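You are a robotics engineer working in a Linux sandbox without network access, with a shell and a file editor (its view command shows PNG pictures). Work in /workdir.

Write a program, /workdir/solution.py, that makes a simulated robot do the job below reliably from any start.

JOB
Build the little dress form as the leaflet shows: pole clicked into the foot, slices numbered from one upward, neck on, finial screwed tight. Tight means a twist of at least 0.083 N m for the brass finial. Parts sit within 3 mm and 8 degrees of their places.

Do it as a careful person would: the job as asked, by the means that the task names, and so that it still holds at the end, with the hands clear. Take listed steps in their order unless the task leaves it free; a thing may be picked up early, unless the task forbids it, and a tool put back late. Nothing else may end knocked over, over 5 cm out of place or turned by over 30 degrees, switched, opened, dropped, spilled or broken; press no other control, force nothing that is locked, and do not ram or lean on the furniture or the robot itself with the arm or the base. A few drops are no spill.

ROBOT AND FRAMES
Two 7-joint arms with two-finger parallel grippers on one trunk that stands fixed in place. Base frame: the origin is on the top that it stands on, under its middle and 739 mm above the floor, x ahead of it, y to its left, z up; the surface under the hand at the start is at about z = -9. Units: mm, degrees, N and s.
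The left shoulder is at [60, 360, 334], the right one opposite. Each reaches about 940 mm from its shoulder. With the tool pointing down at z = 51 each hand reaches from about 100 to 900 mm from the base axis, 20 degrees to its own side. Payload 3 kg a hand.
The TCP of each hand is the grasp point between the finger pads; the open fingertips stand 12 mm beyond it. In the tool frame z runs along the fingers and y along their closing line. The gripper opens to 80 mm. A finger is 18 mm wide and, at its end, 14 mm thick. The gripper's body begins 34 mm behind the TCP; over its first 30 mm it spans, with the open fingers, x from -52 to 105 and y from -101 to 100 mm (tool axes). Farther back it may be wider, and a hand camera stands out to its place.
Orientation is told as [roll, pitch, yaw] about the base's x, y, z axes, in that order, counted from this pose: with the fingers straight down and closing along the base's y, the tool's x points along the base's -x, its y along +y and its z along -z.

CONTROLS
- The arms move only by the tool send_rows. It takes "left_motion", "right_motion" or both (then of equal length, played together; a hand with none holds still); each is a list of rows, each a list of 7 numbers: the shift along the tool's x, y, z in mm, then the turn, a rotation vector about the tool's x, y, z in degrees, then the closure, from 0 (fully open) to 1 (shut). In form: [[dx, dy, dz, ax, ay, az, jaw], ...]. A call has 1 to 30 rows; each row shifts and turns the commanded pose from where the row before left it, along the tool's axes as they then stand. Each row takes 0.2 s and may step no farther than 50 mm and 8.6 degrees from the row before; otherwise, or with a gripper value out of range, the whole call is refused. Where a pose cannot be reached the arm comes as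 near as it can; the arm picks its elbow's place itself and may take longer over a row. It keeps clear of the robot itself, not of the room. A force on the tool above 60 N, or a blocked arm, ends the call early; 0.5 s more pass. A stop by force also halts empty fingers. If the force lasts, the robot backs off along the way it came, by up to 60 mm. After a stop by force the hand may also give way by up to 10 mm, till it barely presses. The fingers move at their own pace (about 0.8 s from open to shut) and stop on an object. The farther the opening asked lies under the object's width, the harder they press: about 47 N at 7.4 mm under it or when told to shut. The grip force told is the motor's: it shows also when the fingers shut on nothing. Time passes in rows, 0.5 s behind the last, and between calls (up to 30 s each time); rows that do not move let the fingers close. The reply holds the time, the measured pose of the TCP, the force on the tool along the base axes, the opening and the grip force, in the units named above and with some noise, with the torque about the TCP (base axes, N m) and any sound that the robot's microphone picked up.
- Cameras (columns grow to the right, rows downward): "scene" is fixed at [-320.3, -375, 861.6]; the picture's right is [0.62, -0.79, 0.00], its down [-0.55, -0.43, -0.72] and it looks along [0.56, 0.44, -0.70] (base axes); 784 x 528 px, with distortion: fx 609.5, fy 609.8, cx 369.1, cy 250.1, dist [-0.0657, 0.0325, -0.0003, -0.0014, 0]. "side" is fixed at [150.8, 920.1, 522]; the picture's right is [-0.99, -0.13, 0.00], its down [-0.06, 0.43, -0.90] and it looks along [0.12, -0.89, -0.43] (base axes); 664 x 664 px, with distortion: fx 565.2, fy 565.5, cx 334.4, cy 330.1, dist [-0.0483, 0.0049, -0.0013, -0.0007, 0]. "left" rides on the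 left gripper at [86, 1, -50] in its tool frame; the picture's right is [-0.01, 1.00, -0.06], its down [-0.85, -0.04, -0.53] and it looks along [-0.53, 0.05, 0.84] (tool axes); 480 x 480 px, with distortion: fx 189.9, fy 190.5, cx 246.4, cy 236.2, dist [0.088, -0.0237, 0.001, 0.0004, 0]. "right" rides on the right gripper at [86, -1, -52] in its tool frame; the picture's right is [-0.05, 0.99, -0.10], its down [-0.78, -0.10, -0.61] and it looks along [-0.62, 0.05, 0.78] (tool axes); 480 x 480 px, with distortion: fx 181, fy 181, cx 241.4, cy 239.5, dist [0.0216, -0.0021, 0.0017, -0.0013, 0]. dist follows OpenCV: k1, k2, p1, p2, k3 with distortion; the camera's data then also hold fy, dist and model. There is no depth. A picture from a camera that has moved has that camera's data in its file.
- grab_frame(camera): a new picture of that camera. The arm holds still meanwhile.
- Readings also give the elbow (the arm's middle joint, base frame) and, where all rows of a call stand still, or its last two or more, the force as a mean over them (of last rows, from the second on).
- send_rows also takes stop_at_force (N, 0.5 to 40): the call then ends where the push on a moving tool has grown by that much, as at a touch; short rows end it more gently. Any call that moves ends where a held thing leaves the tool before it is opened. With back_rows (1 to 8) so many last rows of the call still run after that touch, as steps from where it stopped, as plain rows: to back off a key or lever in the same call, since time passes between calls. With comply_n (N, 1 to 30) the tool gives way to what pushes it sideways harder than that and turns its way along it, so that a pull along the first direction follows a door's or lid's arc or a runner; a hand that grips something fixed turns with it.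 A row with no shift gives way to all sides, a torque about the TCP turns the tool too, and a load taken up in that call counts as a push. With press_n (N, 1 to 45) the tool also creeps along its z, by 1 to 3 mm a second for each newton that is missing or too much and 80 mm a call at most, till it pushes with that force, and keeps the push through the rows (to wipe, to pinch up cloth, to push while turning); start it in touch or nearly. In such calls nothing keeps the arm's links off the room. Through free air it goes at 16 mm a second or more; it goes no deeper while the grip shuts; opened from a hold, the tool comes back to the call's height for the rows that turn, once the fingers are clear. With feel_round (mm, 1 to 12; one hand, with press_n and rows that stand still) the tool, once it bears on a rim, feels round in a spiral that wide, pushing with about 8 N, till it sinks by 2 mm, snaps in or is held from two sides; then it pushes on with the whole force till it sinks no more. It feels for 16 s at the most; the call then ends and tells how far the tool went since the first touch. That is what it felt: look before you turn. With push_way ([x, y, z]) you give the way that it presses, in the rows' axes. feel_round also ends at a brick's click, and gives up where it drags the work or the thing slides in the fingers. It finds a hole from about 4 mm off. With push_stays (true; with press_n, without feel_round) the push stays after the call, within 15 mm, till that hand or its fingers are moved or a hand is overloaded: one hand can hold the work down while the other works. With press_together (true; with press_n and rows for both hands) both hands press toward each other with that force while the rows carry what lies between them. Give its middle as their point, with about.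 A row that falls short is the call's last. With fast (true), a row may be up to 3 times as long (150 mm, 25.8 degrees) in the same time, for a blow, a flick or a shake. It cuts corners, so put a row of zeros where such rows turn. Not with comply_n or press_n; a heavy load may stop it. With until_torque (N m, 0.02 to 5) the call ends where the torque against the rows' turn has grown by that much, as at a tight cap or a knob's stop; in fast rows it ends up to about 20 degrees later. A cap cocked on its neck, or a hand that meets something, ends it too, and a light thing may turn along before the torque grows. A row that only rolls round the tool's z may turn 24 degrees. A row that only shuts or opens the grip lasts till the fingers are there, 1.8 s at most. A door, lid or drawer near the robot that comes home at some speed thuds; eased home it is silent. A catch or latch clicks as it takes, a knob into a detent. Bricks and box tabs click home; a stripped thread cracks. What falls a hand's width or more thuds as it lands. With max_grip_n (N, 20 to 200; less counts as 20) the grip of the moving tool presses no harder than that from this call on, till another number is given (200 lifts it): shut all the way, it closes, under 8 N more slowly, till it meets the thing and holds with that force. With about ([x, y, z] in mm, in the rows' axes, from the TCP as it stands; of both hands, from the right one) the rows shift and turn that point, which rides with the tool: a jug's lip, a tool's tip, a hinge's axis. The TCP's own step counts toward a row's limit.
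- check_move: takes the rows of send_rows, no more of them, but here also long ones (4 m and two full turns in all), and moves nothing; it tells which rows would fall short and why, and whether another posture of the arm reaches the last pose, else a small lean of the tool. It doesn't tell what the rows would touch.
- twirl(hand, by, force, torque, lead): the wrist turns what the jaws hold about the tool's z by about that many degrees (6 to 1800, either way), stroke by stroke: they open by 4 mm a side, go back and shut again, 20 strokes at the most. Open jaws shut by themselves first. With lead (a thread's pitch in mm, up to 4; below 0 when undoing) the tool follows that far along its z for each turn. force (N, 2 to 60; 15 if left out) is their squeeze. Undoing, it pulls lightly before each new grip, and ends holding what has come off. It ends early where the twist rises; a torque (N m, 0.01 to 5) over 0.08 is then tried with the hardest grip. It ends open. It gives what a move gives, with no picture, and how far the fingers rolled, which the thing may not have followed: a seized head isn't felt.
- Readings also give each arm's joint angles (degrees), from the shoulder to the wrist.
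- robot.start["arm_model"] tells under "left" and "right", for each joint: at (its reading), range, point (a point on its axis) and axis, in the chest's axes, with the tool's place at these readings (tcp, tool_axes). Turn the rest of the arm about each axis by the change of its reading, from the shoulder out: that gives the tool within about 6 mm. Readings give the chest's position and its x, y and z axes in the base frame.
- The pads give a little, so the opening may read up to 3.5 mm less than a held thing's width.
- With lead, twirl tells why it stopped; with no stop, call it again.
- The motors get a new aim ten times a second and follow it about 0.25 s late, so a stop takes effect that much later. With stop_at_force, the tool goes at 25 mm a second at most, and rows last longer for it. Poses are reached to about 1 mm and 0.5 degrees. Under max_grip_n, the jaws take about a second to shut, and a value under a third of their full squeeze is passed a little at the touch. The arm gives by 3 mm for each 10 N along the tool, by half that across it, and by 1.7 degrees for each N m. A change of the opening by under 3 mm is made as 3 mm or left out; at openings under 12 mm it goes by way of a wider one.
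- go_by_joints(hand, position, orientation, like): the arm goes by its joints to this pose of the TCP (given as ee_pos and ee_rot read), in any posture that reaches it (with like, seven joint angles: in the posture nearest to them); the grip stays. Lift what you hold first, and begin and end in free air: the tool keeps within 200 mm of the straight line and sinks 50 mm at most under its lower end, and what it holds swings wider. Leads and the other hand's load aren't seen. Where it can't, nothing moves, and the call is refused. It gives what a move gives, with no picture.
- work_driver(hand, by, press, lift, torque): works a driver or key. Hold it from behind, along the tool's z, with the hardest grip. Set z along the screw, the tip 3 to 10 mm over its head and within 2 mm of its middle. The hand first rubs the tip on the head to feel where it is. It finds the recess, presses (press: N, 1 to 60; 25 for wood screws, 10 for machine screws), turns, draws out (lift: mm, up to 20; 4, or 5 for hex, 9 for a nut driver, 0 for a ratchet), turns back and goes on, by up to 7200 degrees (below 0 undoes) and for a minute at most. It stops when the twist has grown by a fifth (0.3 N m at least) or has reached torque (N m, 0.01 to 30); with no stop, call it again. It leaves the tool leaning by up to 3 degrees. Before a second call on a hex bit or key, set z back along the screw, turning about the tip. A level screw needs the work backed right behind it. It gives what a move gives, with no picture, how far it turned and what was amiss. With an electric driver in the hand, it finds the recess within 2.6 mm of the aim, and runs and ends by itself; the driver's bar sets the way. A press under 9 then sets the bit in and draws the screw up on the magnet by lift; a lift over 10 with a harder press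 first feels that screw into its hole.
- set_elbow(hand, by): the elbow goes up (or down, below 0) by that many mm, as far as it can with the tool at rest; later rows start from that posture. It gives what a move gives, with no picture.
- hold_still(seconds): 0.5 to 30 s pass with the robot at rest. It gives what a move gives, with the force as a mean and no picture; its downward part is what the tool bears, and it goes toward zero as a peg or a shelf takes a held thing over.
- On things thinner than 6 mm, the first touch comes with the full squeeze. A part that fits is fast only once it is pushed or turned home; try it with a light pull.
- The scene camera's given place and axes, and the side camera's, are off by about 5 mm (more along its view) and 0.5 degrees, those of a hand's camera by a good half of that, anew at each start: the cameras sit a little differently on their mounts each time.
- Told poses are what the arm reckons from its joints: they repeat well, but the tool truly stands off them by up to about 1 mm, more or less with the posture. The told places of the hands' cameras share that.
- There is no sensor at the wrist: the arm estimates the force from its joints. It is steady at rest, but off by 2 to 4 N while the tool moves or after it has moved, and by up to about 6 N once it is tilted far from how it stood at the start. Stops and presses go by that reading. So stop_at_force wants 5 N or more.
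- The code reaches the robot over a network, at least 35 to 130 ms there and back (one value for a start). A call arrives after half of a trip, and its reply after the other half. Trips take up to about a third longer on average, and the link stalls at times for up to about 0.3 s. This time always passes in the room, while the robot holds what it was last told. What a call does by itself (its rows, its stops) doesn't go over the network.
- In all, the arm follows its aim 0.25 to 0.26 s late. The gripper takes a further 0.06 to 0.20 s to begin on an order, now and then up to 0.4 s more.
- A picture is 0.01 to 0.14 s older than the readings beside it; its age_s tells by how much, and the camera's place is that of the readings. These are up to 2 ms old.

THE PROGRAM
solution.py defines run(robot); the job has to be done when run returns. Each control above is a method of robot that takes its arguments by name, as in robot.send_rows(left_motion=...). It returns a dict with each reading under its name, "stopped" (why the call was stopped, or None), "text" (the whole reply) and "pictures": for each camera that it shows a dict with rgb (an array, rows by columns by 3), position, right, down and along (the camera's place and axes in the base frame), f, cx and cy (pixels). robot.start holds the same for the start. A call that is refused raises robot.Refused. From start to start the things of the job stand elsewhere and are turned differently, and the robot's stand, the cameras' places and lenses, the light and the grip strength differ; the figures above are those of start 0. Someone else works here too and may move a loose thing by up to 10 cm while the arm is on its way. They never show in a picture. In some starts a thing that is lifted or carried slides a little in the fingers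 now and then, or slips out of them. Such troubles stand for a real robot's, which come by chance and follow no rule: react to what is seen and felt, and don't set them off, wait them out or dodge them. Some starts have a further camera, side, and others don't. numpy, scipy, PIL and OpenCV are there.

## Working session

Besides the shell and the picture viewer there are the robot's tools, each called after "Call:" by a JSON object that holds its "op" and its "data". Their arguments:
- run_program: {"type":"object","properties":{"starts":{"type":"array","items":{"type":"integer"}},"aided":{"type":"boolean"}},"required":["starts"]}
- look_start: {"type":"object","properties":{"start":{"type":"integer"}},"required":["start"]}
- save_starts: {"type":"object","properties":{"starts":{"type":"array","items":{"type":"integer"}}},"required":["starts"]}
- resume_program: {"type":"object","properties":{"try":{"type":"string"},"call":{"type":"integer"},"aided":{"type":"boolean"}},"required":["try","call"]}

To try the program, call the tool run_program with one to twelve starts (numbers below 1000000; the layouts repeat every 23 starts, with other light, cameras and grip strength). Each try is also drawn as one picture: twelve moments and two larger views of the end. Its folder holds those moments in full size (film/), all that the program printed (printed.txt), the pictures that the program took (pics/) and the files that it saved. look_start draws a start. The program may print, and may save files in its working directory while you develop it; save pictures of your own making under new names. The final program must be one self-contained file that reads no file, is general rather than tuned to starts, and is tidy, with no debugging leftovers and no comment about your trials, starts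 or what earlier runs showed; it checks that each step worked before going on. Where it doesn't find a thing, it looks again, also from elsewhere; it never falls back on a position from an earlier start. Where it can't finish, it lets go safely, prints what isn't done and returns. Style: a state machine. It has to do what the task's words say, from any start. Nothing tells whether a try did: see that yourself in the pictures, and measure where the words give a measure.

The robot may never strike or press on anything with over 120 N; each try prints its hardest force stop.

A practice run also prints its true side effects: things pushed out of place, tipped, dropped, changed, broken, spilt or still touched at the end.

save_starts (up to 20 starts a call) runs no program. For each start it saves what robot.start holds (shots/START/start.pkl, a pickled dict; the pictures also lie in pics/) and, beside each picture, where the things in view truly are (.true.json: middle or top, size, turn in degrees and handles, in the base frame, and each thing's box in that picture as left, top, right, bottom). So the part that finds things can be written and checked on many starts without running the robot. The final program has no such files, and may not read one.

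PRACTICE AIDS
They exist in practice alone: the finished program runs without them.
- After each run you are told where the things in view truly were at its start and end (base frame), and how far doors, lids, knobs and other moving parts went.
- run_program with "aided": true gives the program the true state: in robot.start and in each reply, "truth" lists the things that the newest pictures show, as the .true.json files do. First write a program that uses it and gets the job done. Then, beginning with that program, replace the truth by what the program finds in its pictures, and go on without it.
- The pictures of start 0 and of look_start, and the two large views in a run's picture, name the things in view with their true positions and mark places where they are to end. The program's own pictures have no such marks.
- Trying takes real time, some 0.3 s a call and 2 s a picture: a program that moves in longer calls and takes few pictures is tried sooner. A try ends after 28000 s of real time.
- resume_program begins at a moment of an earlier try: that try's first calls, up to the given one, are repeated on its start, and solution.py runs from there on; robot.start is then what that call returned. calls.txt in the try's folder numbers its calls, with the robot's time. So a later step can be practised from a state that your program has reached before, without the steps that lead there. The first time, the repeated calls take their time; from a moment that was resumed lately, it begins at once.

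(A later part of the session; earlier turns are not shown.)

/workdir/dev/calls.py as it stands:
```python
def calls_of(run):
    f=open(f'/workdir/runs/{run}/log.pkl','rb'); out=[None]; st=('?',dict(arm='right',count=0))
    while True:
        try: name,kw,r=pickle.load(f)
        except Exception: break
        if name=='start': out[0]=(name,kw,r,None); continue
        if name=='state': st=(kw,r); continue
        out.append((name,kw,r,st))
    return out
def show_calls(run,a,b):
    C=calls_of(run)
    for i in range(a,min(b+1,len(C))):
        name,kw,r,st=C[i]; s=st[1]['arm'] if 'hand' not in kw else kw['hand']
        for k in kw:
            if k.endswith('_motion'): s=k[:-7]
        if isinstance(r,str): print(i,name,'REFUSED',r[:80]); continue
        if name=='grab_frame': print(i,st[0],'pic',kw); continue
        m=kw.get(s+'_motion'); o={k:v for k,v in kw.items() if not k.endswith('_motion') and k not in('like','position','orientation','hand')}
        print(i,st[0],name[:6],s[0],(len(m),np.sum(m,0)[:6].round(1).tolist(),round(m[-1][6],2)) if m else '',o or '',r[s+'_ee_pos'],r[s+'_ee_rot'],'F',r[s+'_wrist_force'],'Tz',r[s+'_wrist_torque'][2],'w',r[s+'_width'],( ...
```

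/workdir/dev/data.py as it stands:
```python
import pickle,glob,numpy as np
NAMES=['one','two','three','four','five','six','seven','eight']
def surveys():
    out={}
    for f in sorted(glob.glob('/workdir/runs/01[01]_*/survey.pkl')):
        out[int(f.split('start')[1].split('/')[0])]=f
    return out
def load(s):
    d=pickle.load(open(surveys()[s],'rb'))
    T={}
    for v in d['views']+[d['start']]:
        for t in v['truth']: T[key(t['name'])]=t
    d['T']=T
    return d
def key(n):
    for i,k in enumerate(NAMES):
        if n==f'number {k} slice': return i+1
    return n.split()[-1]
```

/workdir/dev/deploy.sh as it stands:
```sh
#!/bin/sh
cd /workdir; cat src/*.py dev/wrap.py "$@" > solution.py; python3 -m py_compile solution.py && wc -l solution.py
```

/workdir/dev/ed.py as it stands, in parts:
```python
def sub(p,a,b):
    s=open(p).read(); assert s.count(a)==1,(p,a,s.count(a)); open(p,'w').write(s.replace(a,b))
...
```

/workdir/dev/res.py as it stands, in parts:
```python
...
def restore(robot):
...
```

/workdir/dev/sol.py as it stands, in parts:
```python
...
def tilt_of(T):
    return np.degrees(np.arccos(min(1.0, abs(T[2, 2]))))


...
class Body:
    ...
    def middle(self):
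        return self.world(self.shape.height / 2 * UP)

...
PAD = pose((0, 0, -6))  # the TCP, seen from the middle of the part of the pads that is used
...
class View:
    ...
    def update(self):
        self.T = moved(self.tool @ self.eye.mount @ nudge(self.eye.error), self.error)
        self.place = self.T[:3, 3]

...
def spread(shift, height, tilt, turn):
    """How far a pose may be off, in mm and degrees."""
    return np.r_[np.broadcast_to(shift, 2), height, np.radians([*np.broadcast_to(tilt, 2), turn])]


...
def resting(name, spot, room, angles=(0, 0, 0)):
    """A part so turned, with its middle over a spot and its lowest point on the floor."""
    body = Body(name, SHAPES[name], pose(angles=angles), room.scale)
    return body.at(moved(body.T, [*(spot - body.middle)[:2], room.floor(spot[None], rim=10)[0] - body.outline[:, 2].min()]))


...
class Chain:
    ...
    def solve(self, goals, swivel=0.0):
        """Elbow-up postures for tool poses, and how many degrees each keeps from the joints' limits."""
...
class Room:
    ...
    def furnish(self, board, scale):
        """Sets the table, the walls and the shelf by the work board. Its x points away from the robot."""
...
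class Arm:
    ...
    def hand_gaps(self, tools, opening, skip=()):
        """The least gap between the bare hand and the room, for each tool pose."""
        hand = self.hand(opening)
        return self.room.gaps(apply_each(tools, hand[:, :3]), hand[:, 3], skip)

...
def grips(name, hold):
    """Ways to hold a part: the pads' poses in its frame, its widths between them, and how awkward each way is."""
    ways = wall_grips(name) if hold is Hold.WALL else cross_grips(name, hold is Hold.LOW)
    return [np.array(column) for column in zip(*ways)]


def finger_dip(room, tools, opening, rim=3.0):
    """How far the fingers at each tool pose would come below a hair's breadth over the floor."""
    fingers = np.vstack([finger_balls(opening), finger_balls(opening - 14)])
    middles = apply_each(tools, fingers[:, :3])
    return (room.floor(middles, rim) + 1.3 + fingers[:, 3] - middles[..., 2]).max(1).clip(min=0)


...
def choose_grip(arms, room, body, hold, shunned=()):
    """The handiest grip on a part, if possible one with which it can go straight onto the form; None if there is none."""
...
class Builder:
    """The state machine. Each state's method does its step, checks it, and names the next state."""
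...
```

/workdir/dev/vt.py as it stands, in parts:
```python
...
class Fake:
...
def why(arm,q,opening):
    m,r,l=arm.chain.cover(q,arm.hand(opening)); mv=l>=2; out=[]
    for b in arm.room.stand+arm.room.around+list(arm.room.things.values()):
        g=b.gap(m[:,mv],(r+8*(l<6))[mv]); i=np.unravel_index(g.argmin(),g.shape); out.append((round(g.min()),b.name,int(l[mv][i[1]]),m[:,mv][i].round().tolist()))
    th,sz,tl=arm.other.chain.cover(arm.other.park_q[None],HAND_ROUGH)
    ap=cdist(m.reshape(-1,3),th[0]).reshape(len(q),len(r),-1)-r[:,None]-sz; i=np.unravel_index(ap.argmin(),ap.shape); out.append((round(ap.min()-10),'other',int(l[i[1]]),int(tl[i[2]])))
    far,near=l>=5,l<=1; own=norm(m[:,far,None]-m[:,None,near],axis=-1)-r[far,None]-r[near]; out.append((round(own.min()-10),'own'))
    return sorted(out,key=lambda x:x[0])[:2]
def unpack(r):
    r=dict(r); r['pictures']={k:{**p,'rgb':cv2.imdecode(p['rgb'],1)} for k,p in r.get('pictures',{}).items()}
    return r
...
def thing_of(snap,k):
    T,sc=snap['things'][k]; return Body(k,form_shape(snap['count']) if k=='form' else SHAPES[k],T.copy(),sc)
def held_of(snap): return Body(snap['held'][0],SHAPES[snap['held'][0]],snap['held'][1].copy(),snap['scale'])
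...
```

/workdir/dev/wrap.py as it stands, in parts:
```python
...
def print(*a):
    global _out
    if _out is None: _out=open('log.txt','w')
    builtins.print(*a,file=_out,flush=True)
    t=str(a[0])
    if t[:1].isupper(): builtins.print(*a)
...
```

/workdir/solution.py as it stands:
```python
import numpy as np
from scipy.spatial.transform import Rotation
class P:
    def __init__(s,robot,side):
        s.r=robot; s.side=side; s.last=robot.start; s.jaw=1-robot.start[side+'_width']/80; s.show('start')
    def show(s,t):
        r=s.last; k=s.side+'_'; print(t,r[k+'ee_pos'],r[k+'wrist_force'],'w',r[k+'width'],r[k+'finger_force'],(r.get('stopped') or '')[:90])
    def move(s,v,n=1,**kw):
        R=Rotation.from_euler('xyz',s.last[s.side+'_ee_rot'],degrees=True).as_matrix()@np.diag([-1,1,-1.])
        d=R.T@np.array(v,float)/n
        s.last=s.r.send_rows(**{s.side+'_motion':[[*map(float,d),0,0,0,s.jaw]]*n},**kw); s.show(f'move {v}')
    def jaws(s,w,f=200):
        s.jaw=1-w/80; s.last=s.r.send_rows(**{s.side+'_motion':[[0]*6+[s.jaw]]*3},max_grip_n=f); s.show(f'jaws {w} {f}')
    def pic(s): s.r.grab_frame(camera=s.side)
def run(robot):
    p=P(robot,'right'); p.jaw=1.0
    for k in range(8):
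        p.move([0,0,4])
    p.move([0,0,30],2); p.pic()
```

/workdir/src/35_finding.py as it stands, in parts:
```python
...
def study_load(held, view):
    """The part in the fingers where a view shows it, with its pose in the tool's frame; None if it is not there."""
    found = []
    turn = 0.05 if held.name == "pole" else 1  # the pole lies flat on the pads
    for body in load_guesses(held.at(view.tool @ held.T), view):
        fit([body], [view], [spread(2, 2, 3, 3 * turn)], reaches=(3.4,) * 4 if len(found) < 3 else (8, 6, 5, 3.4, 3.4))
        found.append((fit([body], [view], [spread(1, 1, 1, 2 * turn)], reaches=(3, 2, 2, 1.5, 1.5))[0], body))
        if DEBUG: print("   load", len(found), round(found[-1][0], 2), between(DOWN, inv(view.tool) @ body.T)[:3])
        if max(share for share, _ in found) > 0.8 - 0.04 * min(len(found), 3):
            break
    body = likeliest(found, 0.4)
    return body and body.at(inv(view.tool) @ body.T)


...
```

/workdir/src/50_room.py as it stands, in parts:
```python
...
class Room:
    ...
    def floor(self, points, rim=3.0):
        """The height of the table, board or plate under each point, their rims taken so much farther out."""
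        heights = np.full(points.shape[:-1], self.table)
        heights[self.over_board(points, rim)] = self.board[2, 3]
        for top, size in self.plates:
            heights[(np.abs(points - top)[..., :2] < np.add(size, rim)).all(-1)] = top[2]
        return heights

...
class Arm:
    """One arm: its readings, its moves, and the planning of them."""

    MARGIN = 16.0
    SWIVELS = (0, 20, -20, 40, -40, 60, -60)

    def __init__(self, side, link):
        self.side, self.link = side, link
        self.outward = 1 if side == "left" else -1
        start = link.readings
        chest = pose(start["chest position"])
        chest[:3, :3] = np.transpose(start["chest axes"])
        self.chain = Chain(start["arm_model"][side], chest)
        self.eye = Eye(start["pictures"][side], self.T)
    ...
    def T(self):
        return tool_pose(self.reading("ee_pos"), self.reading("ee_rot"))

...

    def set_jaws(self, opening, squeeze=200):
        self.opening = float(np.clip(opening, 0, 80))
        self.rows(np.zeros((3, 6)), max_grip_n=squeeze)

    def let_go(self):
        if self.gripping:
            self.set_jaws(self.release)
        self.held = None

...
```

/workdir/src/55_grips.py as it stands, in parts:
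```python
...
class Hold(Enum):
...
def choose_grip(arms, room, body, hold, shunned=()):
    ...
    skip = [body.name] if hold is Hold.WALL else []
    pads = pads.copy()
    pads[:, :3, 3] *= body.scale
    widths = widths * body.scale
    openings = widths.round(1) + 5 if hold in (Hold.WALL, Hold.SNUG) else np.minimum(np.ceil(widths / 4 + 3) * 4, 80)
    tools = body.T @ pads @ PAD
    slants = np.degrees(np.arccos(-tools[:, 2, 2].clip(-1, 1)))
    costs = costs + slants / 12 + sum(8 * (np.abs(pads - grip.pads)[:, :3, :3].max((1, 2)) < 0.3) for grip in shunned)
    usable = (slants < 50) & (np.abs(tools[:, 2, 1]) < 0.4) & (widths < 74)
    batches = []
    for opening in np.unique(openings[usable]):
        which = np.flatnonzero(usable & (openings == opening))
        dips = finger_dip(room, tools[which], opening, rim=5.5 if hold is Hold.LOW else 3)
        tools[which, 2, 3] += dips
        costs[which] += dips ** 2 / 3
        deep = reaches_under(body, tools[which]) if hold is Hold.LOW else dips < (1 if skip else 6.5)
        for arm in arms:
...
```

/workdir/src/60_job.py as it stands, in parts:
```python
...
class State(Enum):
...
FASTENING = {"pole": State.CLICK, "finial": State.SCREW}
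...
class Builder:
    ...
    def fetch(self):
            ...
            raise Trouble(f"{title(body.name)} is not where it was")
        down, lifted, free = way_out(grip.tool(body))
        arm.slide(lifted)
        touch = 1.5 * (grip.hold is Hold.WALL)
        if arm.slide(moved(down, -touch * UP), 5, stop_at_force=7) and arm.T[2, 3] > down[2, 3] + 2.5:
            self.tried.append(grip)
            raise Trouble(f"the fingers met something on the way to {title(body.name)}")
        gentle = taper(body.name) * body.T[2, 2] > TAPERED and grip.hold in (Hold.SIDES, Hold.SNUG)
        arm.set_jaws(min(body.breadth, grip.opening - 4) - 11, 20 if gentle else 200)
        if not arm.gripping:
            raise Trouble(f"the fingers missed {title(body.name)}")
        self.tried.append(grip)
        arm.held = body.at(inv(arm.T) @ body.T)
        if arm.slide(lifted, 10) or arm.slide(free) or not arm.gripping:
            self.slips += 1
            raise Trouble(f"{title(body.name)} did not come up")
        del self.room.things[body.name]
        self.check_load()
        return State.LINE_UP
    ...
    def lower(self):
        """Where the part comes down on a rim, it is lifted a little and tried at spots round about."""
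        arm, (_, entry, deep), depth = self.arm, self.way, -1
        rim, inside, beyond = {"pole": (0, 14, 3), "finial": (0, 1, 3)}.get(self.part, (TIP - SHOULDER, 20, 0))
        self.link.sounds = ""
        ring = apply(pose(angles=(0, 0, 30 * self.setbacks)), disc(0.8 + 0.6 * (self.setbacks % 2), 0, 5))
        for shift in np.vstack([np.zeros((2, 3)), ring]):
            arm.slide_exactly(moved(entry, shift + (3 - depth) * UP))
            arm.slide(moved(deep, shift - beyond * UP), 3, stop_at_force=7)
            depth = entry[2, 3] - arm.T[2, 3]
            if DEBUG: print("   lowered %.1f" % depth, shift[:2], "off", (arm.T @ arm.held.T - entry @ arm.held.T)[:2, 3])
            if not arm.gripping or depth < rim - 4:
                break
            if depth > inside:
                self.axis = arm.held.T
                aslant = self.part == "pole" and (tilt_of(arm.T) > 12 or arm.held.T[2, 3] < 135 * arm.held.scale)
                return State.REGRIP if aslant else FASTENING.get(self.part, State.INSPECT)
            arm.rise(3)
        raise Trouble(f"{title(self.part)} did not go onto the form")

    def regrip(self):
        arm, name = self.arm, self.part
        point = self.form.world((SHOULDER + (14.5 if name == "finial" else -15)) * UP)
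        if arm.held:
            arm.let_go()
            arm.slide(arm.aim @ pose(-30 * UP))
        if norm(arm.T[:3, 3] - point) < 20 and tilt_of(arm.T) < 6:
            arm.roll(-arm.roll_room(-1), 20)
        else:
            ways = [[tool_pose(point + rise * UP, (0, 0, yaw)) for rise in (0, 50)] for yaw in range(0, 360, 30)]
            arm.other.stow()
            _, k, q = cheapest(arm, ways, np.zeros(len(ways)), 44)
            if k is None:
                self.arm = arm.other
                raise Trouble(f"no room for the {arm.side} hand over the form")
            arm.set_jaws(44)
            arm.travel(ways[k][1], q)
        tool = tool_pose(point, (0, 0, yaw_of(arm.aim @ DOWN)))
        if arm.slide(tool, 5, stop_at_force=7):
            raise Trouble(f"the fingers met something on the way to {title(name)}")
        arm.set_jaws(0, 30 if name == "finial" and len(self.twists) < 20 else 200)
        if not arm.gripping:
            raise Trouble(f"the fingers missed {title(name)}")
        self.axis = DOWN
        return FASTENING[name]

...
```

```bash
cd /workdir && python3 - <<'E'
exec(open('dev/ed.py').read())
sub('src/35_finding.py', '''        found.append((fit([body], [view], [spread(1, 1, 1, 2 * turn)], reaches=(3, 2, 2, 1.5, 1.5))[0], body))
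''', '''        share = fit([body], [view], [spread(1, 1, 1, 2 * turn)], reaches=(3, 2, 2, 1.5, 1.5))[0]
        found.append((share - 0.02 * min(len(found), 2), body))
''')
sub('src/50_room.py', '''    def let_go(self):
''', '''    def clasp(self, opening, squeeze):
        """Shuts the fingers lightly, and harder only once they have met something. Tells whether they have."""
        self.set_jaws(opening, self.LIGHT)
        if self.gripping and squeeze > self.LIGHT:
            self.set_jaws(opening, squeeze)
        return self.gripping

    def let_go(self):
''')
sub('src/50_room.py', '''    MARGIN = 16.0
''', '''    MARGIN = 16.0
    LIGHT, HARD = 20, 200  # limits of the squeeze, in N
''')
sub('src/50_room.py', "def set_jaws(self, opening, squeeze=200):", "def set_jaws(self, opening, squeeze=HARD):")
sub('src/60_job.py', '''        arm.set_jaws(min(body.breadth, grip.opening - 4) - 11, 20 if gentle else 200)
        if not arm.gripping:
''', '''        if not arm.clasp(min(body.breadth, grip.opening - 4) - 11, arm.LIGHT if gentle else arm.HARD):
''')
sub('src/60_job.py', '''        arm.set_jaws(0, 30 if name == "finial" and len(self.twists) < 20 else 200)
        if not arm.gripping:
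''', '''        if not arm.clasp(0, 30 if name == "finial" and len(self.twists) < 20 else arm.HARD):
''')
sub('src/60_job.py', '''                aslant = self.part == "pole" and (tilt_of(arm.T) > 12 or arm.held.T[2, 3] < 135 * arm.held.scale)
                return State.REGRIP if aslant else FASTENING.get(self.part, State.INSPECT)
''', '''                awry = self.part == "pole" and (tilt_of(arm.T) > 12 or not 135 < arm.held.T[2, 3] / arm.held.scale < 150)
                return State.REGRIP if awry else FASTENING.get(self.part, State.INSPECT)
''')
sub('src/55_grips.py', '''    usable = (slants < 50)''', '''    if hold is Hold.WALL:
        costs += 3 * (room.floor(tools[:, :3, 3]) < body.T[2, 3] - 3)  # an end that overhangs may tip away
    usable = (slants < 50)''')
E
cat dev/fallen1.py dev/fallen.py | head -60; ls runs/043_start1023/pics | grep png | sed -n '40,70p' | tr '\n' ' '
```

```text
sol.DEBUG=True; rng=np.random.default_rng(0)
for run in sys.argv[1:]:
    TT=tours(run); V,T=tour_views(TT[0]); sn=TT[0][0]['after']
    for k,S in enumerate(TT[1:],1):
        if k==2: continue
        S[0]['snap']=sn; V,T=tour_views(S); room=new_room(); room.furnish(sn['board'],sn['scale']); room.things['form']=thing_of(sn,'form')
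        take_stock(V,room,0)
        for n in ORDER[1:]:
            if n not in T or (T[n]['tilt']<10 and n in SLICES): continue
            t=time.time(); spot=np.array(T[n]['centre'])+rng.uniform(-7,7,3)
            s,b=find_fallen([resting(n,spot,a,room) for a in tumbles(n)],V,room)
            e=b.middle-T[n]['centre']; tl=np.degrees(np.arccos(b.T[2,2].clip(-1,1)))
            print(run,k,n,T[n]['tilt'],'share %.2f e %.1f tilt %.0f'%(s,norm(e),tl),'%.0fs'%(time.time()-t),'BAD'*bool(norm(e)>3 or abs(tl-T[n]['tilt'])>6))
sol.DEBUG=True
for run in sys.argv[1:]:
    TT=tours(run); V,T=tour_views(TT[0]); sn=TT[0][0]['after']
    for k,S in enumerate(TT[1:],1):
        S[0]['snap']=sn; V,T=tour_views(S); room=new_room(); room.furnish(sn['board'],sn['scale']); room.things['form']=thing_of(sn,'form')
        t=time.time(); take_stock(V,room,0); out=[]
        for n in ORDER:
            b=room.things.get(n)
            if n not in T: continue
            if b is None: out.append(f"{n}({T[n]['tilt']}) MISSING"); continue
            e=b.world(b.shape.height/2*UP)-T[n]['centre']; tl=np.degrees(np.arccos(b.T[2,2].clip(-1,1)))
            bad=norm(e)>3 or abs(tl-T[n]['tilt'])>5
            if bad or T[n]['tilt']>4: out.append(f"{n}({T[n]['tilt']}) "+(f'BAD e{norm(e):.0f} t{tl:.0f}' if bad else 'ok'))
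        print(run,k,'%.0fs'%(time.time()-t),out)
185_left.png 188_left.png 194_left.png 199_right.png 205_right.png 214_right.png 216_right.png 219_right.png 221_right.png 223_right.png 227_left.png 230_left.png 232_left.png 234_left.png 236_left.png 240_right.png 244_right.png 246_right.png 248_right.png 250_right.png 253_right.png 257_left.png 259_left.png 261_left.png 263_left.png 266_left.png 270_right.png 274_right.png 276_right.png 278_right.png 280_right.png 
```

View /workdir/runs/043_start1023/film.png

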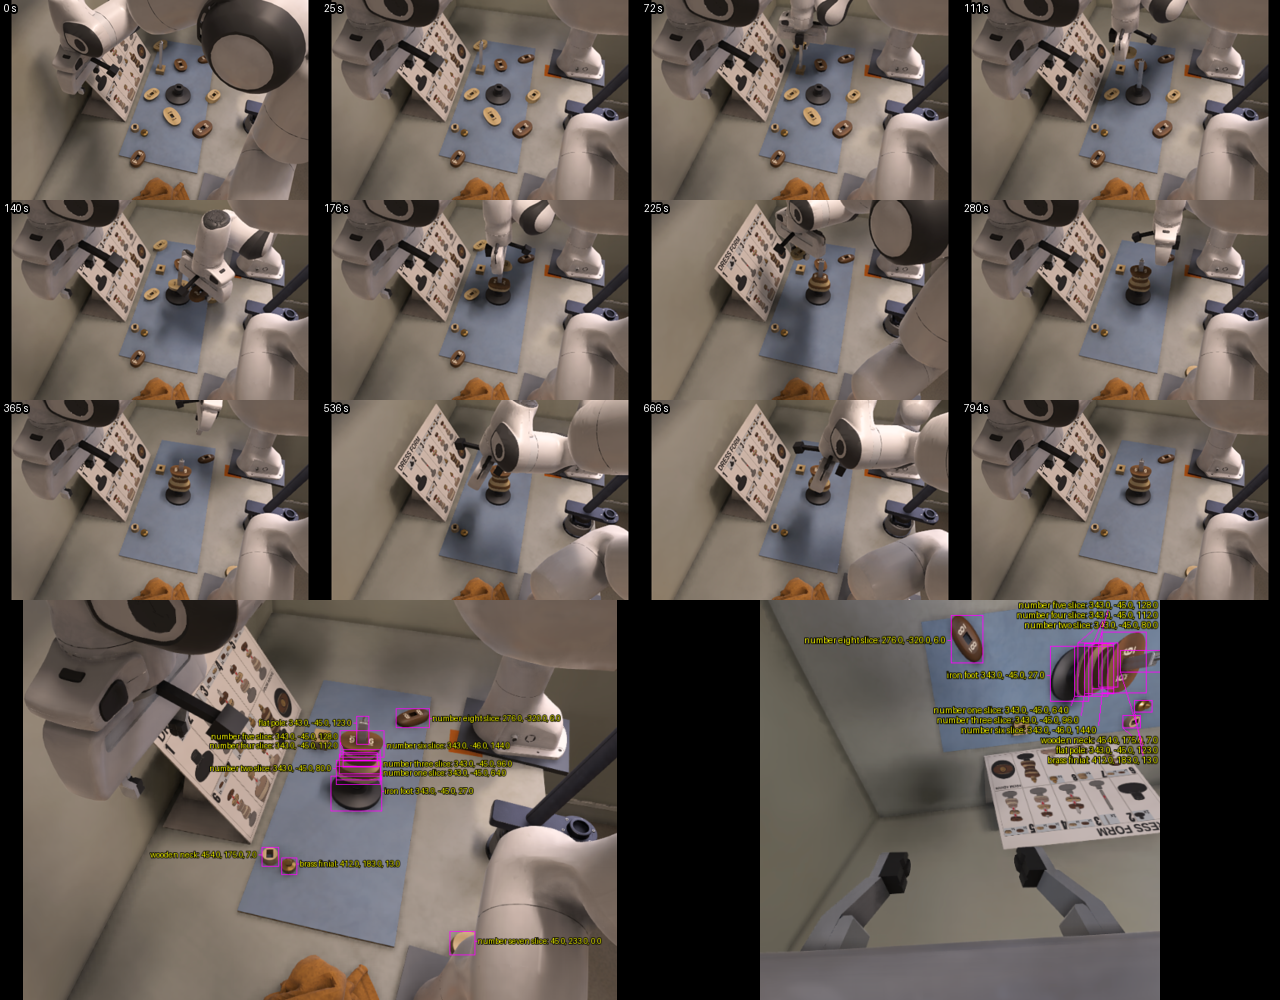

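```bash
cd /workdir && cat > dev/state.py <<'E'
def builder_at(run,call):
    C=calls_of(run); B=Builder(Fake(unpack(C[0][2]))); sn=C[call][3][1]
    for c in C[1:call]:
        if not isinstance(c[2],str) and c[0]!='grab_frame': B.link.readings.update(c[2])
    B.room.furnish(sn['board'],sn['scale']); B.count=sn['count']
    B.room.things={k:thing_of(sn,k) for k in sn['things'] if not isinstance(k,tuple)}
    B.arm=B.arms[sn['arm']=='right']
    if sn['held']: B.arm.held=held_of(sn)
    return B
E
echo "exec(open('/workdir/dev/state.py').read())" >> dev/vt.py; grep -n "^fetch 7" runs/044_start1023/log.txt; ./py <<'E'
B=builder_at('044_start1023',165); room=B.room; L,R=B.arms
print(B.count,room.table,room.board[:3,3],room.plates)
b=room.things[7]=resting(7,np.array([45,233,0.]),room,(0,0,2)); b.T[2,3]=room.table
for hold in Hold:
    t=time.time(); g=choose_grip(B.arms,room,b,hold); print(hold,g and g.arm.side,time.time()-t)
    pads,widths,costs=grips(7,hold); pads=pads.copy(); pads[:,:3,3]*=b.scale; tools=b.T@pads@PAD
    ok=(tools[:,2,2]<-.64)&(widths*b.scale<74)
    tools=tools[ok]; op=widths[ok].min()*b.scale+5
    tools[:,2,3]+=finger_dip(room,tools,op)
    for a in B.arms:
        hg=a.hand_gaps(tools,op,[7]); k=np.argsort(-hg)[:6]
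        print(' ',a.side,'hand',hg[k],finger_dip(room,(b.T@pads@PAD)[ok][k],op))
        for j in k[:4]:
            out=[]
            for sw in (0,30,-30,60,-60,90,-90):
                q,sp=a.chain.solve([tools[j]],sw)
                out.append((sw,round(sp[0]),why(a,q,op)[0][:3]) if sp[0]>0 else (sw,round(sp[0])))
            print('    ',tools[j][:3,2],out)
E
```

```text
124:fetch 7 call 160 pic 37 t 254.2
7 -8.761626756570942 [358.21 -61.27  -2.39] [(array([ 30.06, 360.11,   1.1 ]), (132, 98)), (array([  30.14, -359.89,    1.1 ]), (132, 98))]
Hold.SIDES None 0.24449777603149414
  left hand [-13.32 -13.51 -14.51 -14.52 -15.24 -16.73] [12.98 12.98 12.98 12.98 12.55 12.55]
     [ 0.66  0.26 -0.71] [(0, 3, (-13, 'stand', 6)), (30, 4, (-13, 'stand', 6)), (-30, 1, (-13, 'stand', 6)), (60, 7, (-13, 'stand', 6)), (-60, -90), (90, -90), (-90, -90)]
     [ 0.6   0.37 -0.71] [(0, 3, (-14, 'stand', 6)), (30, 5, (-14, 'stand', 6)), (-30, 1, (-14, 'stand', 6)), (60, 8, (-14, 'stand', 6)), (-60, -90), (90, -90), (-90, -90)]
     [ 0.6   0.37 -0.71] [(0, 3, (-15, 'table', 6)), (30, 5, (-15, 'table', 6)), (-30, 1, (-15, 'table', 6)), (60, 8, (-15, 'table', 6)), (-60, -90), (90, -90), (-90, -90)]
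     [ 0.66  0.26 -0.71] [(0, 3, (-15, 'table', 6)), (30, 4, (-15, 'table', 6)), (-30, 1, (-15, 'table', 6)), (60, 7, (-15, 'table', 6)), (-60, -90), (90, -90), (-90, -90)]
  right hand [-13.32 -13.51 -14.51 -14.52 -15.24 -15.59] [12.98 12.98 12.98 12.98 12.55 12.55]
     [ 0.66  0.26 -0.71] [(0, 58, (-27, 'stand', 4)), (30, 53, (-17, 'stand', 4)), (-30, 35, (-74, 'stand', 3)), (60, 32, (-19, 'stand', 4)), (-60, -2), (90, -47), (-90, -48)]
     [ 0.6   0.37 -0.71] [(0, 58, (-23, 'stand', 4)), (30, 55, (-16, 'stand', 4)), (-30, 38, (-71, 'stand', 3)), (60, 33, (-25, 'stand', 4)), (-60, -5), (90, -90), (-90, -90)]
     [ 0.6   0.37 -0.71] [(0, -7), (30, -8), (-30, -12), (60, -16), (-60, -5), (90, -90), (-90, -90)]
     [ 0.66  0.26 -0.71] [(0, -8), (30, -6), (-30, -14), (60, -10), (-60, -2), (90, -47), (-90, -48)]
Hold.SNUG None 0.2002429962158203
  left hand [-13.32 -13.51 -14.51 -14.52 -15.24 -16.73] [12.98 12.98 12.98 12.98 12.55 12.55]
     [ 0.66  0.26 -0.71] [(0, 3, (-13, 'stand', 6)), (30, 4, (-13, 'stand', 6)), (-30, 1, (-13, 'stand', 6)), (60, 7, (-13, 'stand', 6)), (-60, -90), (90, -90), (-90, -90)]
     [ 0.6   0.37 -0.71] [(0, 3, (-14, 'stand', 6)), (30, 5, (-14, 'stand', 6)), (-30, 1, (-14, 'stand', 6)), (60, 8, (-14, 'stand', 6)), (-60, -90), (90, -90), (-90, -90)]
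     [ 0.6   0.37 -0.71] [(0, 3, (-15, 'table', 6)), (30, 5, (-15, 'table', 6)), (-30, 1, (-15, 'table', 6)), (60, 8, (-15, 'table', 6)), (-60, -90), (90, -90), (-90, -90)]
     [ 0.66  0.26 -0.71] [(0, 3, (-15, 'table', 6)), (30, 4, (-15, 'table', 6)), (-30, 1, (-15, 'table', 6)), (60, 7, (-15, 'table', 6)), (-60, -90), (90, -90), (-90, -90)]
  right hand [-13.32 -13.51 -14.51 -14.52 -15.24 -15.59] [12.98 12.98 12.98 12.98 12.55 12.55]
     [ 0.66  0.26 -0.71] [(0, 58, (-27, 'stand', 4)), (30, 53, (-17, 'stand', 4)), (-30, 35, (-74, 'stand', 3)), (60, 32, (-19, 'stand', 4)), (-60, -2), (90, -47), (-90, -48)]
     [ 0.6   0.37 -0.71] [(0, 58, (-23, 'stand', 4)), (30, 55, (-16, 'stand', 4)), (-30, 38, (-71, 'stand', 3)), (60, 33, (-25, 'stand', 4)), (-60, -5), (90, -90), (-90, -90)]
     [ 0.6   0.37 -0.71] [(0, -7), (30, -8), (-30, -12), (60, -16), (-60, -5), (90, -90), (-90, -90)]
     [ 0.66  0.26 -0.71] [(0, -8), (30, -6), (-30, -14), (60, -10), (-60, -2), (90, -47), (-90, -48)]
Hold.LOW None 0.677842378616333
  left hand [-18.89 -18.89 -21.7  -21.7  -24.23 -24.23] [18.07 18.07 18.07 18.07 18.07 18.07]
     [ 0.69  0.15 -0.71] [(0, 3, (-19, 'stand', 6)), (30, 4, (-19, 'stand', 6)), (-30, -2), (60, 7, (-19, 'stand', 6)), (-60, -90), (90, -90), (-90, -90)]
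     [ 0.69  0.15 -0.71] [(0, 3, (-19, 'stand', 6)), (30, 4, (-19, 'stand', 6)), (-30, -2), (60, 7, (-19, 'stand', 6)), (-60, -90), (90, -90), (-90, -90)]
     [ 0.69  0.15 -0.71] [(0, 2, (-22, 'stand', 6)), (30, 4, (-22, 'stand', 6)), (-30, -2), (60, 6, (-22, 'stand', 6)), (-60, -90), (90, -90), (-90, -90)]
     [ 0.69  0.15 -0.71] [(0, 2, (-22, 'stand', 6)), (30, 4, (-22, 'stand', 6)), (-30, -1), (60, 6, (-22, 'stand', 6)), (-60, -90), (90, -90), (-90, -90)]
  right hand [-18.89 -18.89 -21.7  -21.7  -24.23 -24.23] [18.07 18.07 18.07 18.07 18.07 18.07]
     [ 0.69  0.15 -0.71] [(0, 56, (-25, 'stand', 3)), (30, 51, (-19, 'stand', 6)), (-30, 32, (-53, 'stand', 3)), (60, 30, (-19, 'stand', 6)), (-60, 0, (-19, 'stand', 6)), (90, -27), (-90, -35)]
     [ 0.69  0.15 -0.71] [(0, -8), (30, -4), (-30, -11), (60, -4), (-60, 0, (-19, 'stand', 6)), (90, -27), (-90, -35)]
     [ 0.69  0.15 -0.71] [(0, 56, (-23, 'stand', 3)), (30, 51, (-22, 'stand', 6)), (-30, 33, (-56, 'stand', 3)), (60, 30, (-22, 'stand', 6)), (-60, 0, (-22, 'stand', 6)), (90, -27), (-90, -36)]
     [ 0.69  0.15 -0.71] [(0, -8), (30, -4), (-30, -11), (60, -5), (-60, 0, (-22, 'stand', 6)), (90, -27), (-90, -36)]
Hold.WALL right 0.09037995338439941
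  left hand [ 8.81  3.19  2.23  0.5   0.23 -2.52] [0. 0. 0. 0. 0. 0.]
     [ 0.09  0.46 -0.88] [(0, -6), (30, -5), (-30, -4), (60, 0, (-1, 7, 6)), (-60, -34), (90, -90), (-90, -90)]
     [ 0.08  0.59 -0.8 ] [(0, 0), (30, 0, (-1, 7, 6)), (-30, 1, (-1, 7, 6)), (60, 5, (-1, 7, 6)), (-60, -28), (90, -90), (-90, -90)]
     [-0.12  0.58 -0.8 ] [(0, -1), (30, -1), (-30, 0), (60, 4, (-1, 7, 6)), (-60, -8), (90, -90), (-90, -90)]
     [ 0.06  0.71 -0.7 ] [(0, 6, (-16, 'stand', 5)), (30, 6, (-16, 'stand', 5)), (-30, 7, (-16, 'stand', 5)), (60, 12, (-16, 'stand', 5)), (-60, -26), (90, -90), (-90, -90)]
  right hand [ 8.81  3.95  3.42  0.23 -0.01 -2.52] [0. 0. 0. 0. 0. 0.]
     [ 0.09  0.46 -0.88] [(0, 17, (-45, 'stand', 4)), (30, 32, (-1, 7, 6)), (-30, 17, (-38, 'stand', 4)), (60, 32, (-1, 7, 6)), (-60, 1, (-1, 7, 6)), (90, -90), (-90, -90)]
     [ 0.08  0.59 -0.8 ] [(0, 3, (-49, 'stand', 4)), (30, 9, (-1, 7, 6)), (-30, 4, (-67, 'stand', 4)), (60, 30, (-17, 'stand', 4)), (-60, -1), (90, -90), (-90, -90)]
     [-0.12  0.58 -0.8 ] [(0, 3, (-37, 'stand', 4)), (30, 4, (-14, 'stand', 5)), (-30, 33, (-49, 'stand', 3)), (60, 22, (-1, 7, 6)), (-60, 10, (-25, 'stand', 4)), (90, -90), (-90, -90)]
     [ 0.11  0.31 -0.94] [(0, 40, (-6, 'stand', 4)), (30, 54, (-1, 7, 6)), (-30, 31, (-50, 'stand', 3)), (60, 33, (-1, 7, 6)), (-60, 4, (-1, 7, 6)), (90, -50), (-90, -51)]
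```

```bash
cd /workdir && grep -n hold_still runs/043_start1023/calls.txt | head -2; cat dev/res.py | cut -c1-200 | tail -25; cat > dev/res2.py <<'E'
def run(robot):
    try:
        spy=Spy(robot)
        st=dict(robot.start); st['pictures']={s:robot.grab_frame(camera=s)['pictures'][s] for s in ('left','right')}
        print('X',list(st))
        spy.start=st
        B=Builder(spy); B.count=7; B.run()
    except Exception: print(traceback.format_exc())
E
cat dev/mkresume.py
```

```text
179:179 280.2 s hold_still
205:205 343.2 s hold_still

import base64
_ST,_SNAP,_RD=pickle.loads(base64.b64decode(b'gASVuCMAAAAAAAB9lCiMB3N0b3BwZWSUTowEdGV4dJRYmAIAAGNsb2NrOiAwLjAKbGVmdF9lZV9wb3M6IFs1MjUuMiwgMzE0LjMsIDI3MC4yXQpsZWZ0X2VlX3JvdDogWzAuMCwgLTAuMSwgLTAuMV0KbG
def restore(robot):
    spy=Spy(robot); spy.start=_ST; spy.n=382; spy.put(('start',{},{**_ST,'pictures':{k:{**p,'rgb':cv2.imencode('.png',np.zeros((2,2,3),'u1'))[1]} for k,p in _ST['pictures'].items()}}))
    b=Builder(spy); s=_SNAP; b.link.readings.update(_RD); b.count=s['count']; b.surveys=s['surveys']; b.way=s['way']
    b.room.furnish(s['board'],s['scale'])
    b.room.things={k:Body(k,form_shape(b.count) if k=='form' else SHAPES[k],T,sc) for k,(T,sc) in s['things'].items() if not isinstance(k,tuple)}
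    for a,e,c,(aim,o) in zip(b.arms,s['eyes'],s['casts'],s['aims']): a.eye.error,a.eye.cast,a.aim,a.opening=e,c,aim,o
    b.arm=b.arms[s['arm']=='right']
    if s['held']: b.arm.held=Body(s['held'][0],SHAPES[s['held'][0]],s['held'][1],s['scale'])
    return b
def run(robot):
    try: restore(robot).run(State.REGRIP)
    except Exception: print(traceback.format_exc())
# ./py RUN CALL STATE < dev/mkresume.py  -> dev/res.py
import base64
run,call,state=sys.argv[1],int(sys.argv[2]),sys.argv[3]
C=calls_of(run); st=dict(C[0][2]); st['pictures']={k:{a:b for a,b in p.items() if a!='rgb'} for k,p in st['pictures'].items()}; st.pop('truth',None)
name,snap=C[call+1][3]; rd={}
for c in C[1:call+1]:
    if not isinstance(c[2],str) and c[0]!='grab_frame': rd={k:v for k,v in c[2].items() if k not in('pictures','truth')}
print('snapshot of',name,'count',snap['count'],'first call of it:',min(i for i in range(1,len(C)) if C[i][3][1] is snap))
open('/workdir/dev/res.py','w').write(f'''
import base64
_ST,_SNAP,_RD=pickle.loads(base64.b64decode({base64.b64encode(pickle.dumps((st,snap,rd)))!r}))
def restore(robot):
    spy=Spy(robot); spy.start=_ST; spy.n={call}; spy.put(('start',{{}},{{**_ST,'pictures':{{k:{{**p,'rgb':cv2.imencode('.png',np.zeros((2,2,3),'u1'))[1]}} for k,p in _ST['pictures'].items()}}}}))
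    b=Builder(spy); s=_SNAP; b.link.readings.update(_RD); b.count=s['count']; b.surveys=s['surveys']; b.way=s['way']
    b.room.furnish(s['board'],s['scale'])
    b.room.things={{k:Body(k,form_shape(b.count) if k=='form' else SHAPES[k],T,sc) for k,(T,sc) in s['things'].items() if not isinstance(k,tuple)}}
    for a,e,c,(aim,o) in zip(b.arms,s['eyes'],s['casts'],s['aims']): a.eye.error,a.eye.cast,a.aim,a.opening=e,c,aim,o
    b.arm=b.arms[s['arm']=='right']
    if s['held']: b.arm.held=Body(s['held'][0],SHAPES[s['held'][0]],s['held'][1],s['scale'])
    return b
def run(robot):
    try: restore(robot).run(State.{state})
    except Exception: print(traceback.format_exc())
''')
```

```bash
cd /workdir && nproc; cat > dev/cover.py <<'E'
from multiprocessing import Pool
B=builder_at('044_start1023',165); room=B.room; L,R=B.arms
for a in B.arms: B.link.readings[a.side+'_joint angles']=a.park_q; a.held=None
room.things.pop(7,None); base=dict(room.things)
flip=int(sys.argv[1])
def one(xy):
    rng=np.random.default_rng(abs(hash(xy)))
    room.things=dict(base)
    b=resting(7,np.array([*xy,0.])+rng.uniform(-10,10,3),room,(180*flip,0,rng.uniform(0,180)))
    if min(o.gap(b.outline).min() for o in [*base.values(),*room.stand,*room.around[2:]])<-1: return ' '
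    if np.ptp(room.floor(b.outline,0))>7 : 
        if room.floor(b.middle[None],0)[0]<-1: return ' '
    room.things[7]=b
    for h,c in ((Hold.SIDES,'.'),(Hold.SNUG,'n'),(Hold.WALL,'w')):
        if choose_grip(B.arms,room,b,h): return c
    return '#'
xs=range(660,-41,-35); ys=range(640,-681,-40)
with Pool(6) as p: r=p.map(one,[(x,y) for x in xs for y in ys],4)
r=np.array(r).reshape(len(xs),-1)
for x,row in zip(xs,r): print('%4d'%x,' '.join(row))
print({c:int((r==c).sum()) for c in '.nw#'})
E
time ./py 0 < dev/cover.py
```

```text
2
 660                             # # # # # # # # # w w . . . . . . w    
 625         w w   . . w # # # # # # # # # # # # # # . . . . . . . .    
 590 . . . . . . . . . . . . # # # # # # # # # # # w . . . . . . . . w  
 555 . . . . . . . . . . . . # # # # # # # # # # # . w . . . . . . .    
 520 . . . . . . . . . . . w # # # # # # n . w   . . . . . . . . . . w  
 485 . . . . . . . . . . . .   w w . . w . .   . . . . . . . . . . . .  
 450 . . . . . . . . . . . w .   . . . . .       . . . . . . . . . . w  
 415 . . . . . . . . . . .     . . . .   w     . . . . . . . . . . . .  
 380 . . . . . . . . . . . . . . . .       . . . . . . . . . . . . . w  
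 345 . . . . . . . . . . . . . . .           . . . . . . . . . . . . .  
 310 . . . . . . . . . . . . . . . .       . . . . . w . . . . . . . w  
 275 . . . . . . . . . . . . . . . . .     . . . . . . . . w . . . . . w
 240 . . . . . . . . . . . . . . . . . . . . . . . . . . . . . . . . w  
 205 . . . . . . .   . . . . . . . . . . . . . . . . .   w     . . . .  
 170 . . . .               . . . . . . . . . . .               . . . .  
 135 . . . .               . . . . . . . . . . .               . . . .  
 100 . . . .               . . . . . . . . . . . w             . w . .  
  65 . . . .               . . . .       w . . .               . . . . .
  30 . . . .               . . .           . . w               . . . . .
  -5 . . . .               . . .           . . .             # . . . . .
 -40 . . . .               . . .           . . .   w           . . . . .
{'.': 451, 'n': 1, 'w': 30, '#': 52}
real	2m26.903s
user	4m45.345s
sys	0m1.938s
```

```bash
cd /workdir && ./py 044_start1023 165 RECOVER < dev/mkresume.py && cat > dev/res2.py <<'E'
def run(robot):
    try:
        b=restore(robot); b.link.readings.update({k:v for k,v in robot.start.items() if k not in ('pictures','arm_model')})
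        for a in b.arms: a.aim,a.opening,a.held=a.T,a.width,None
        b.room.things.pop(7,None); b.arm=b.arms[1]; b.PATIENCE=2
        b.run(State.RECOVER)
    except Exception: print(traceback.format_exc())
E
dev/deploy.sh dev/res.py dev/res2.py
```

```text
snapshot of fetch count 7 first call of it: 161
2051 solution.py
```

Call:
{"op": "resume_program", "data": {"try": "043_start1023", "call": 178}}

```text
start 1023: the program ran to its end; ended at 473 s after 84 calls; force stops 0; side effects: none; picture: runs/049_start1023/film.png
truly, at the start (base frame, mm): iron foot middle [343.0, -45.0, 27.0], turned -171.0 degrees; number one slice middle [334.0, 76.0, 6.0], turned 137.0 degrees; number two slice middle [204.0, 91.0, 6.0], turned -121.0 degrees; number three slice middle [196.0, -92.0, 4.0], turned -113.0 degrees; number four slice middle [396.0, 290.0, 6.0], turned -101.0 degrees; number five slice middle [450.0, -6.0, 6.0], turned -115.0 degrees; number six slice middle [383.0, -226.0, 6.0], turned 121.0 degrees; number seven slice middle [523.0, -337.0, 6.0], turned -112.0 degrees; number eight slice middle [276.0, -320.0, 6.0], turned 44.0 degrees; wooden neck middle [454.0, 175.0, 7.0], turned 111.0 degrees; flat pole middle [462.0, -162.0, 91.0], turned 95.0 degrees; brass finial middle [412.0, 183.0, 13.0], turned 108.0 degrees; leaflet middle [622.0, -43.0, 125.0], turned -84.0 degrees; blue work board middle [358.0, -62.0, 8.0], turned -85.0 degrees
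truly, at the end (base frame, mm): iron foot middle [343.0, -45.0, 27.0], turned -172.0 degrees; number one slice middle [343.0, -45.0, 64.0], turned -171.0 degrees; number two slice middle [343.0, -45.0, 80.0], turned -171.0 degrees; number three slice middle [343.0, -45.0, 96.0], turned -171.0 degrees; number four slice middle [343.0, -45.0, 112.0], turned -171.0 degrees; number five slice middle [343.0, -45.0, 128.0], turned -168.0 degrees; number six slice middle [343.0, -46.0, 144.0], turned -170.0 degrees; number seven slice middle [45.0, 233.0, 0.0], turned 2.0 degrees; number eight slice middle [276.0, -320.0, 6.0], turned 44.0 degrees; wooden neck middle [454.0, 175.0, 7.0], turned 111.0 degrees; flat pole middle [343.0, -45.0, 123.0], turned -172.0 degrees; brass finial middle [412.0, 183.0, 13.0], turned 108.0 degrees
FETCH: no hand can get at slice 7
FETCH: no hand can get at slice 7
FETCH: no hand can get at slice 7
Not done: slice 7, slice 8, the neck, the finial
```

```bash
cd /workdir && ls && ls dev src && wc -l src/*.py && cat dev/final.sh dev/deploy.sh
```

```text
__pycache__
dev
pics
py
runs
shots
solution.py
src
start0
tr.py
dev:
aid.py
base.py
brief.py
build.sh
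calls.py
closeups.py
cover.py
data.py
deploy.sh
drop1.py
drop2.py
drops.py
ed.py
edges.py
eights.py
exp.py
exp_self.py
fallen.py
fallen1.py
feas.py
fetches.py
final.sh
firsts.py
keep
lay.py
learn.py
mkresume.py
mounted.py
moved.py
only_survey.py
ov.py
part.sh
perch.py
poler.py
poles.py
probe_head.py
res.py
res2.py
right.py
sheet.py
sol.py
state.py
survey_collect.py
sv.py
t_load.py
twists.py
v0.py
vt.py
w.py
wrap.py

src:
00_head.py
10_geometry.py
20_shapes.py
30_views.py
35_finding.py
40_kinematics.py
50_room.py
55_grips.py
60_job.py
   16 src/00_head.py
  201 src/10_geometry.py
   88 src/20_shapes.py
  227 src/30_views.py
  440 src/35_finding.py
  114 src/40_kinematics.py
  328 src/50_room.py
  222 src/55_grips.py
  329 src/60_job.py
 1965 total
#!/bin/sh
cd /workdir
python3 - <<'P'
import glob,re
t=''.join(open(f).read() for f in sorted(glob.glob('src/*.py')))
t=''.join(l for l in t.splitlines(True) if 'DEBUG' not in l)
t=re.sub(r'\n{4,}','\n\n\n',t).rstrip()+'\n'
open('solution.py','w').write(t)
P
python3 -m py_compile solution.py && wc -l solution.py; grep -n "open(\|truth\|DEBUG\|pickle" solution.py
#!/bin/sh
cd /workdir; cat src/*.py dev/wrap.py "$@" > solution.py; python3 -m py_compile solution.py && wc -l solution.py
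```

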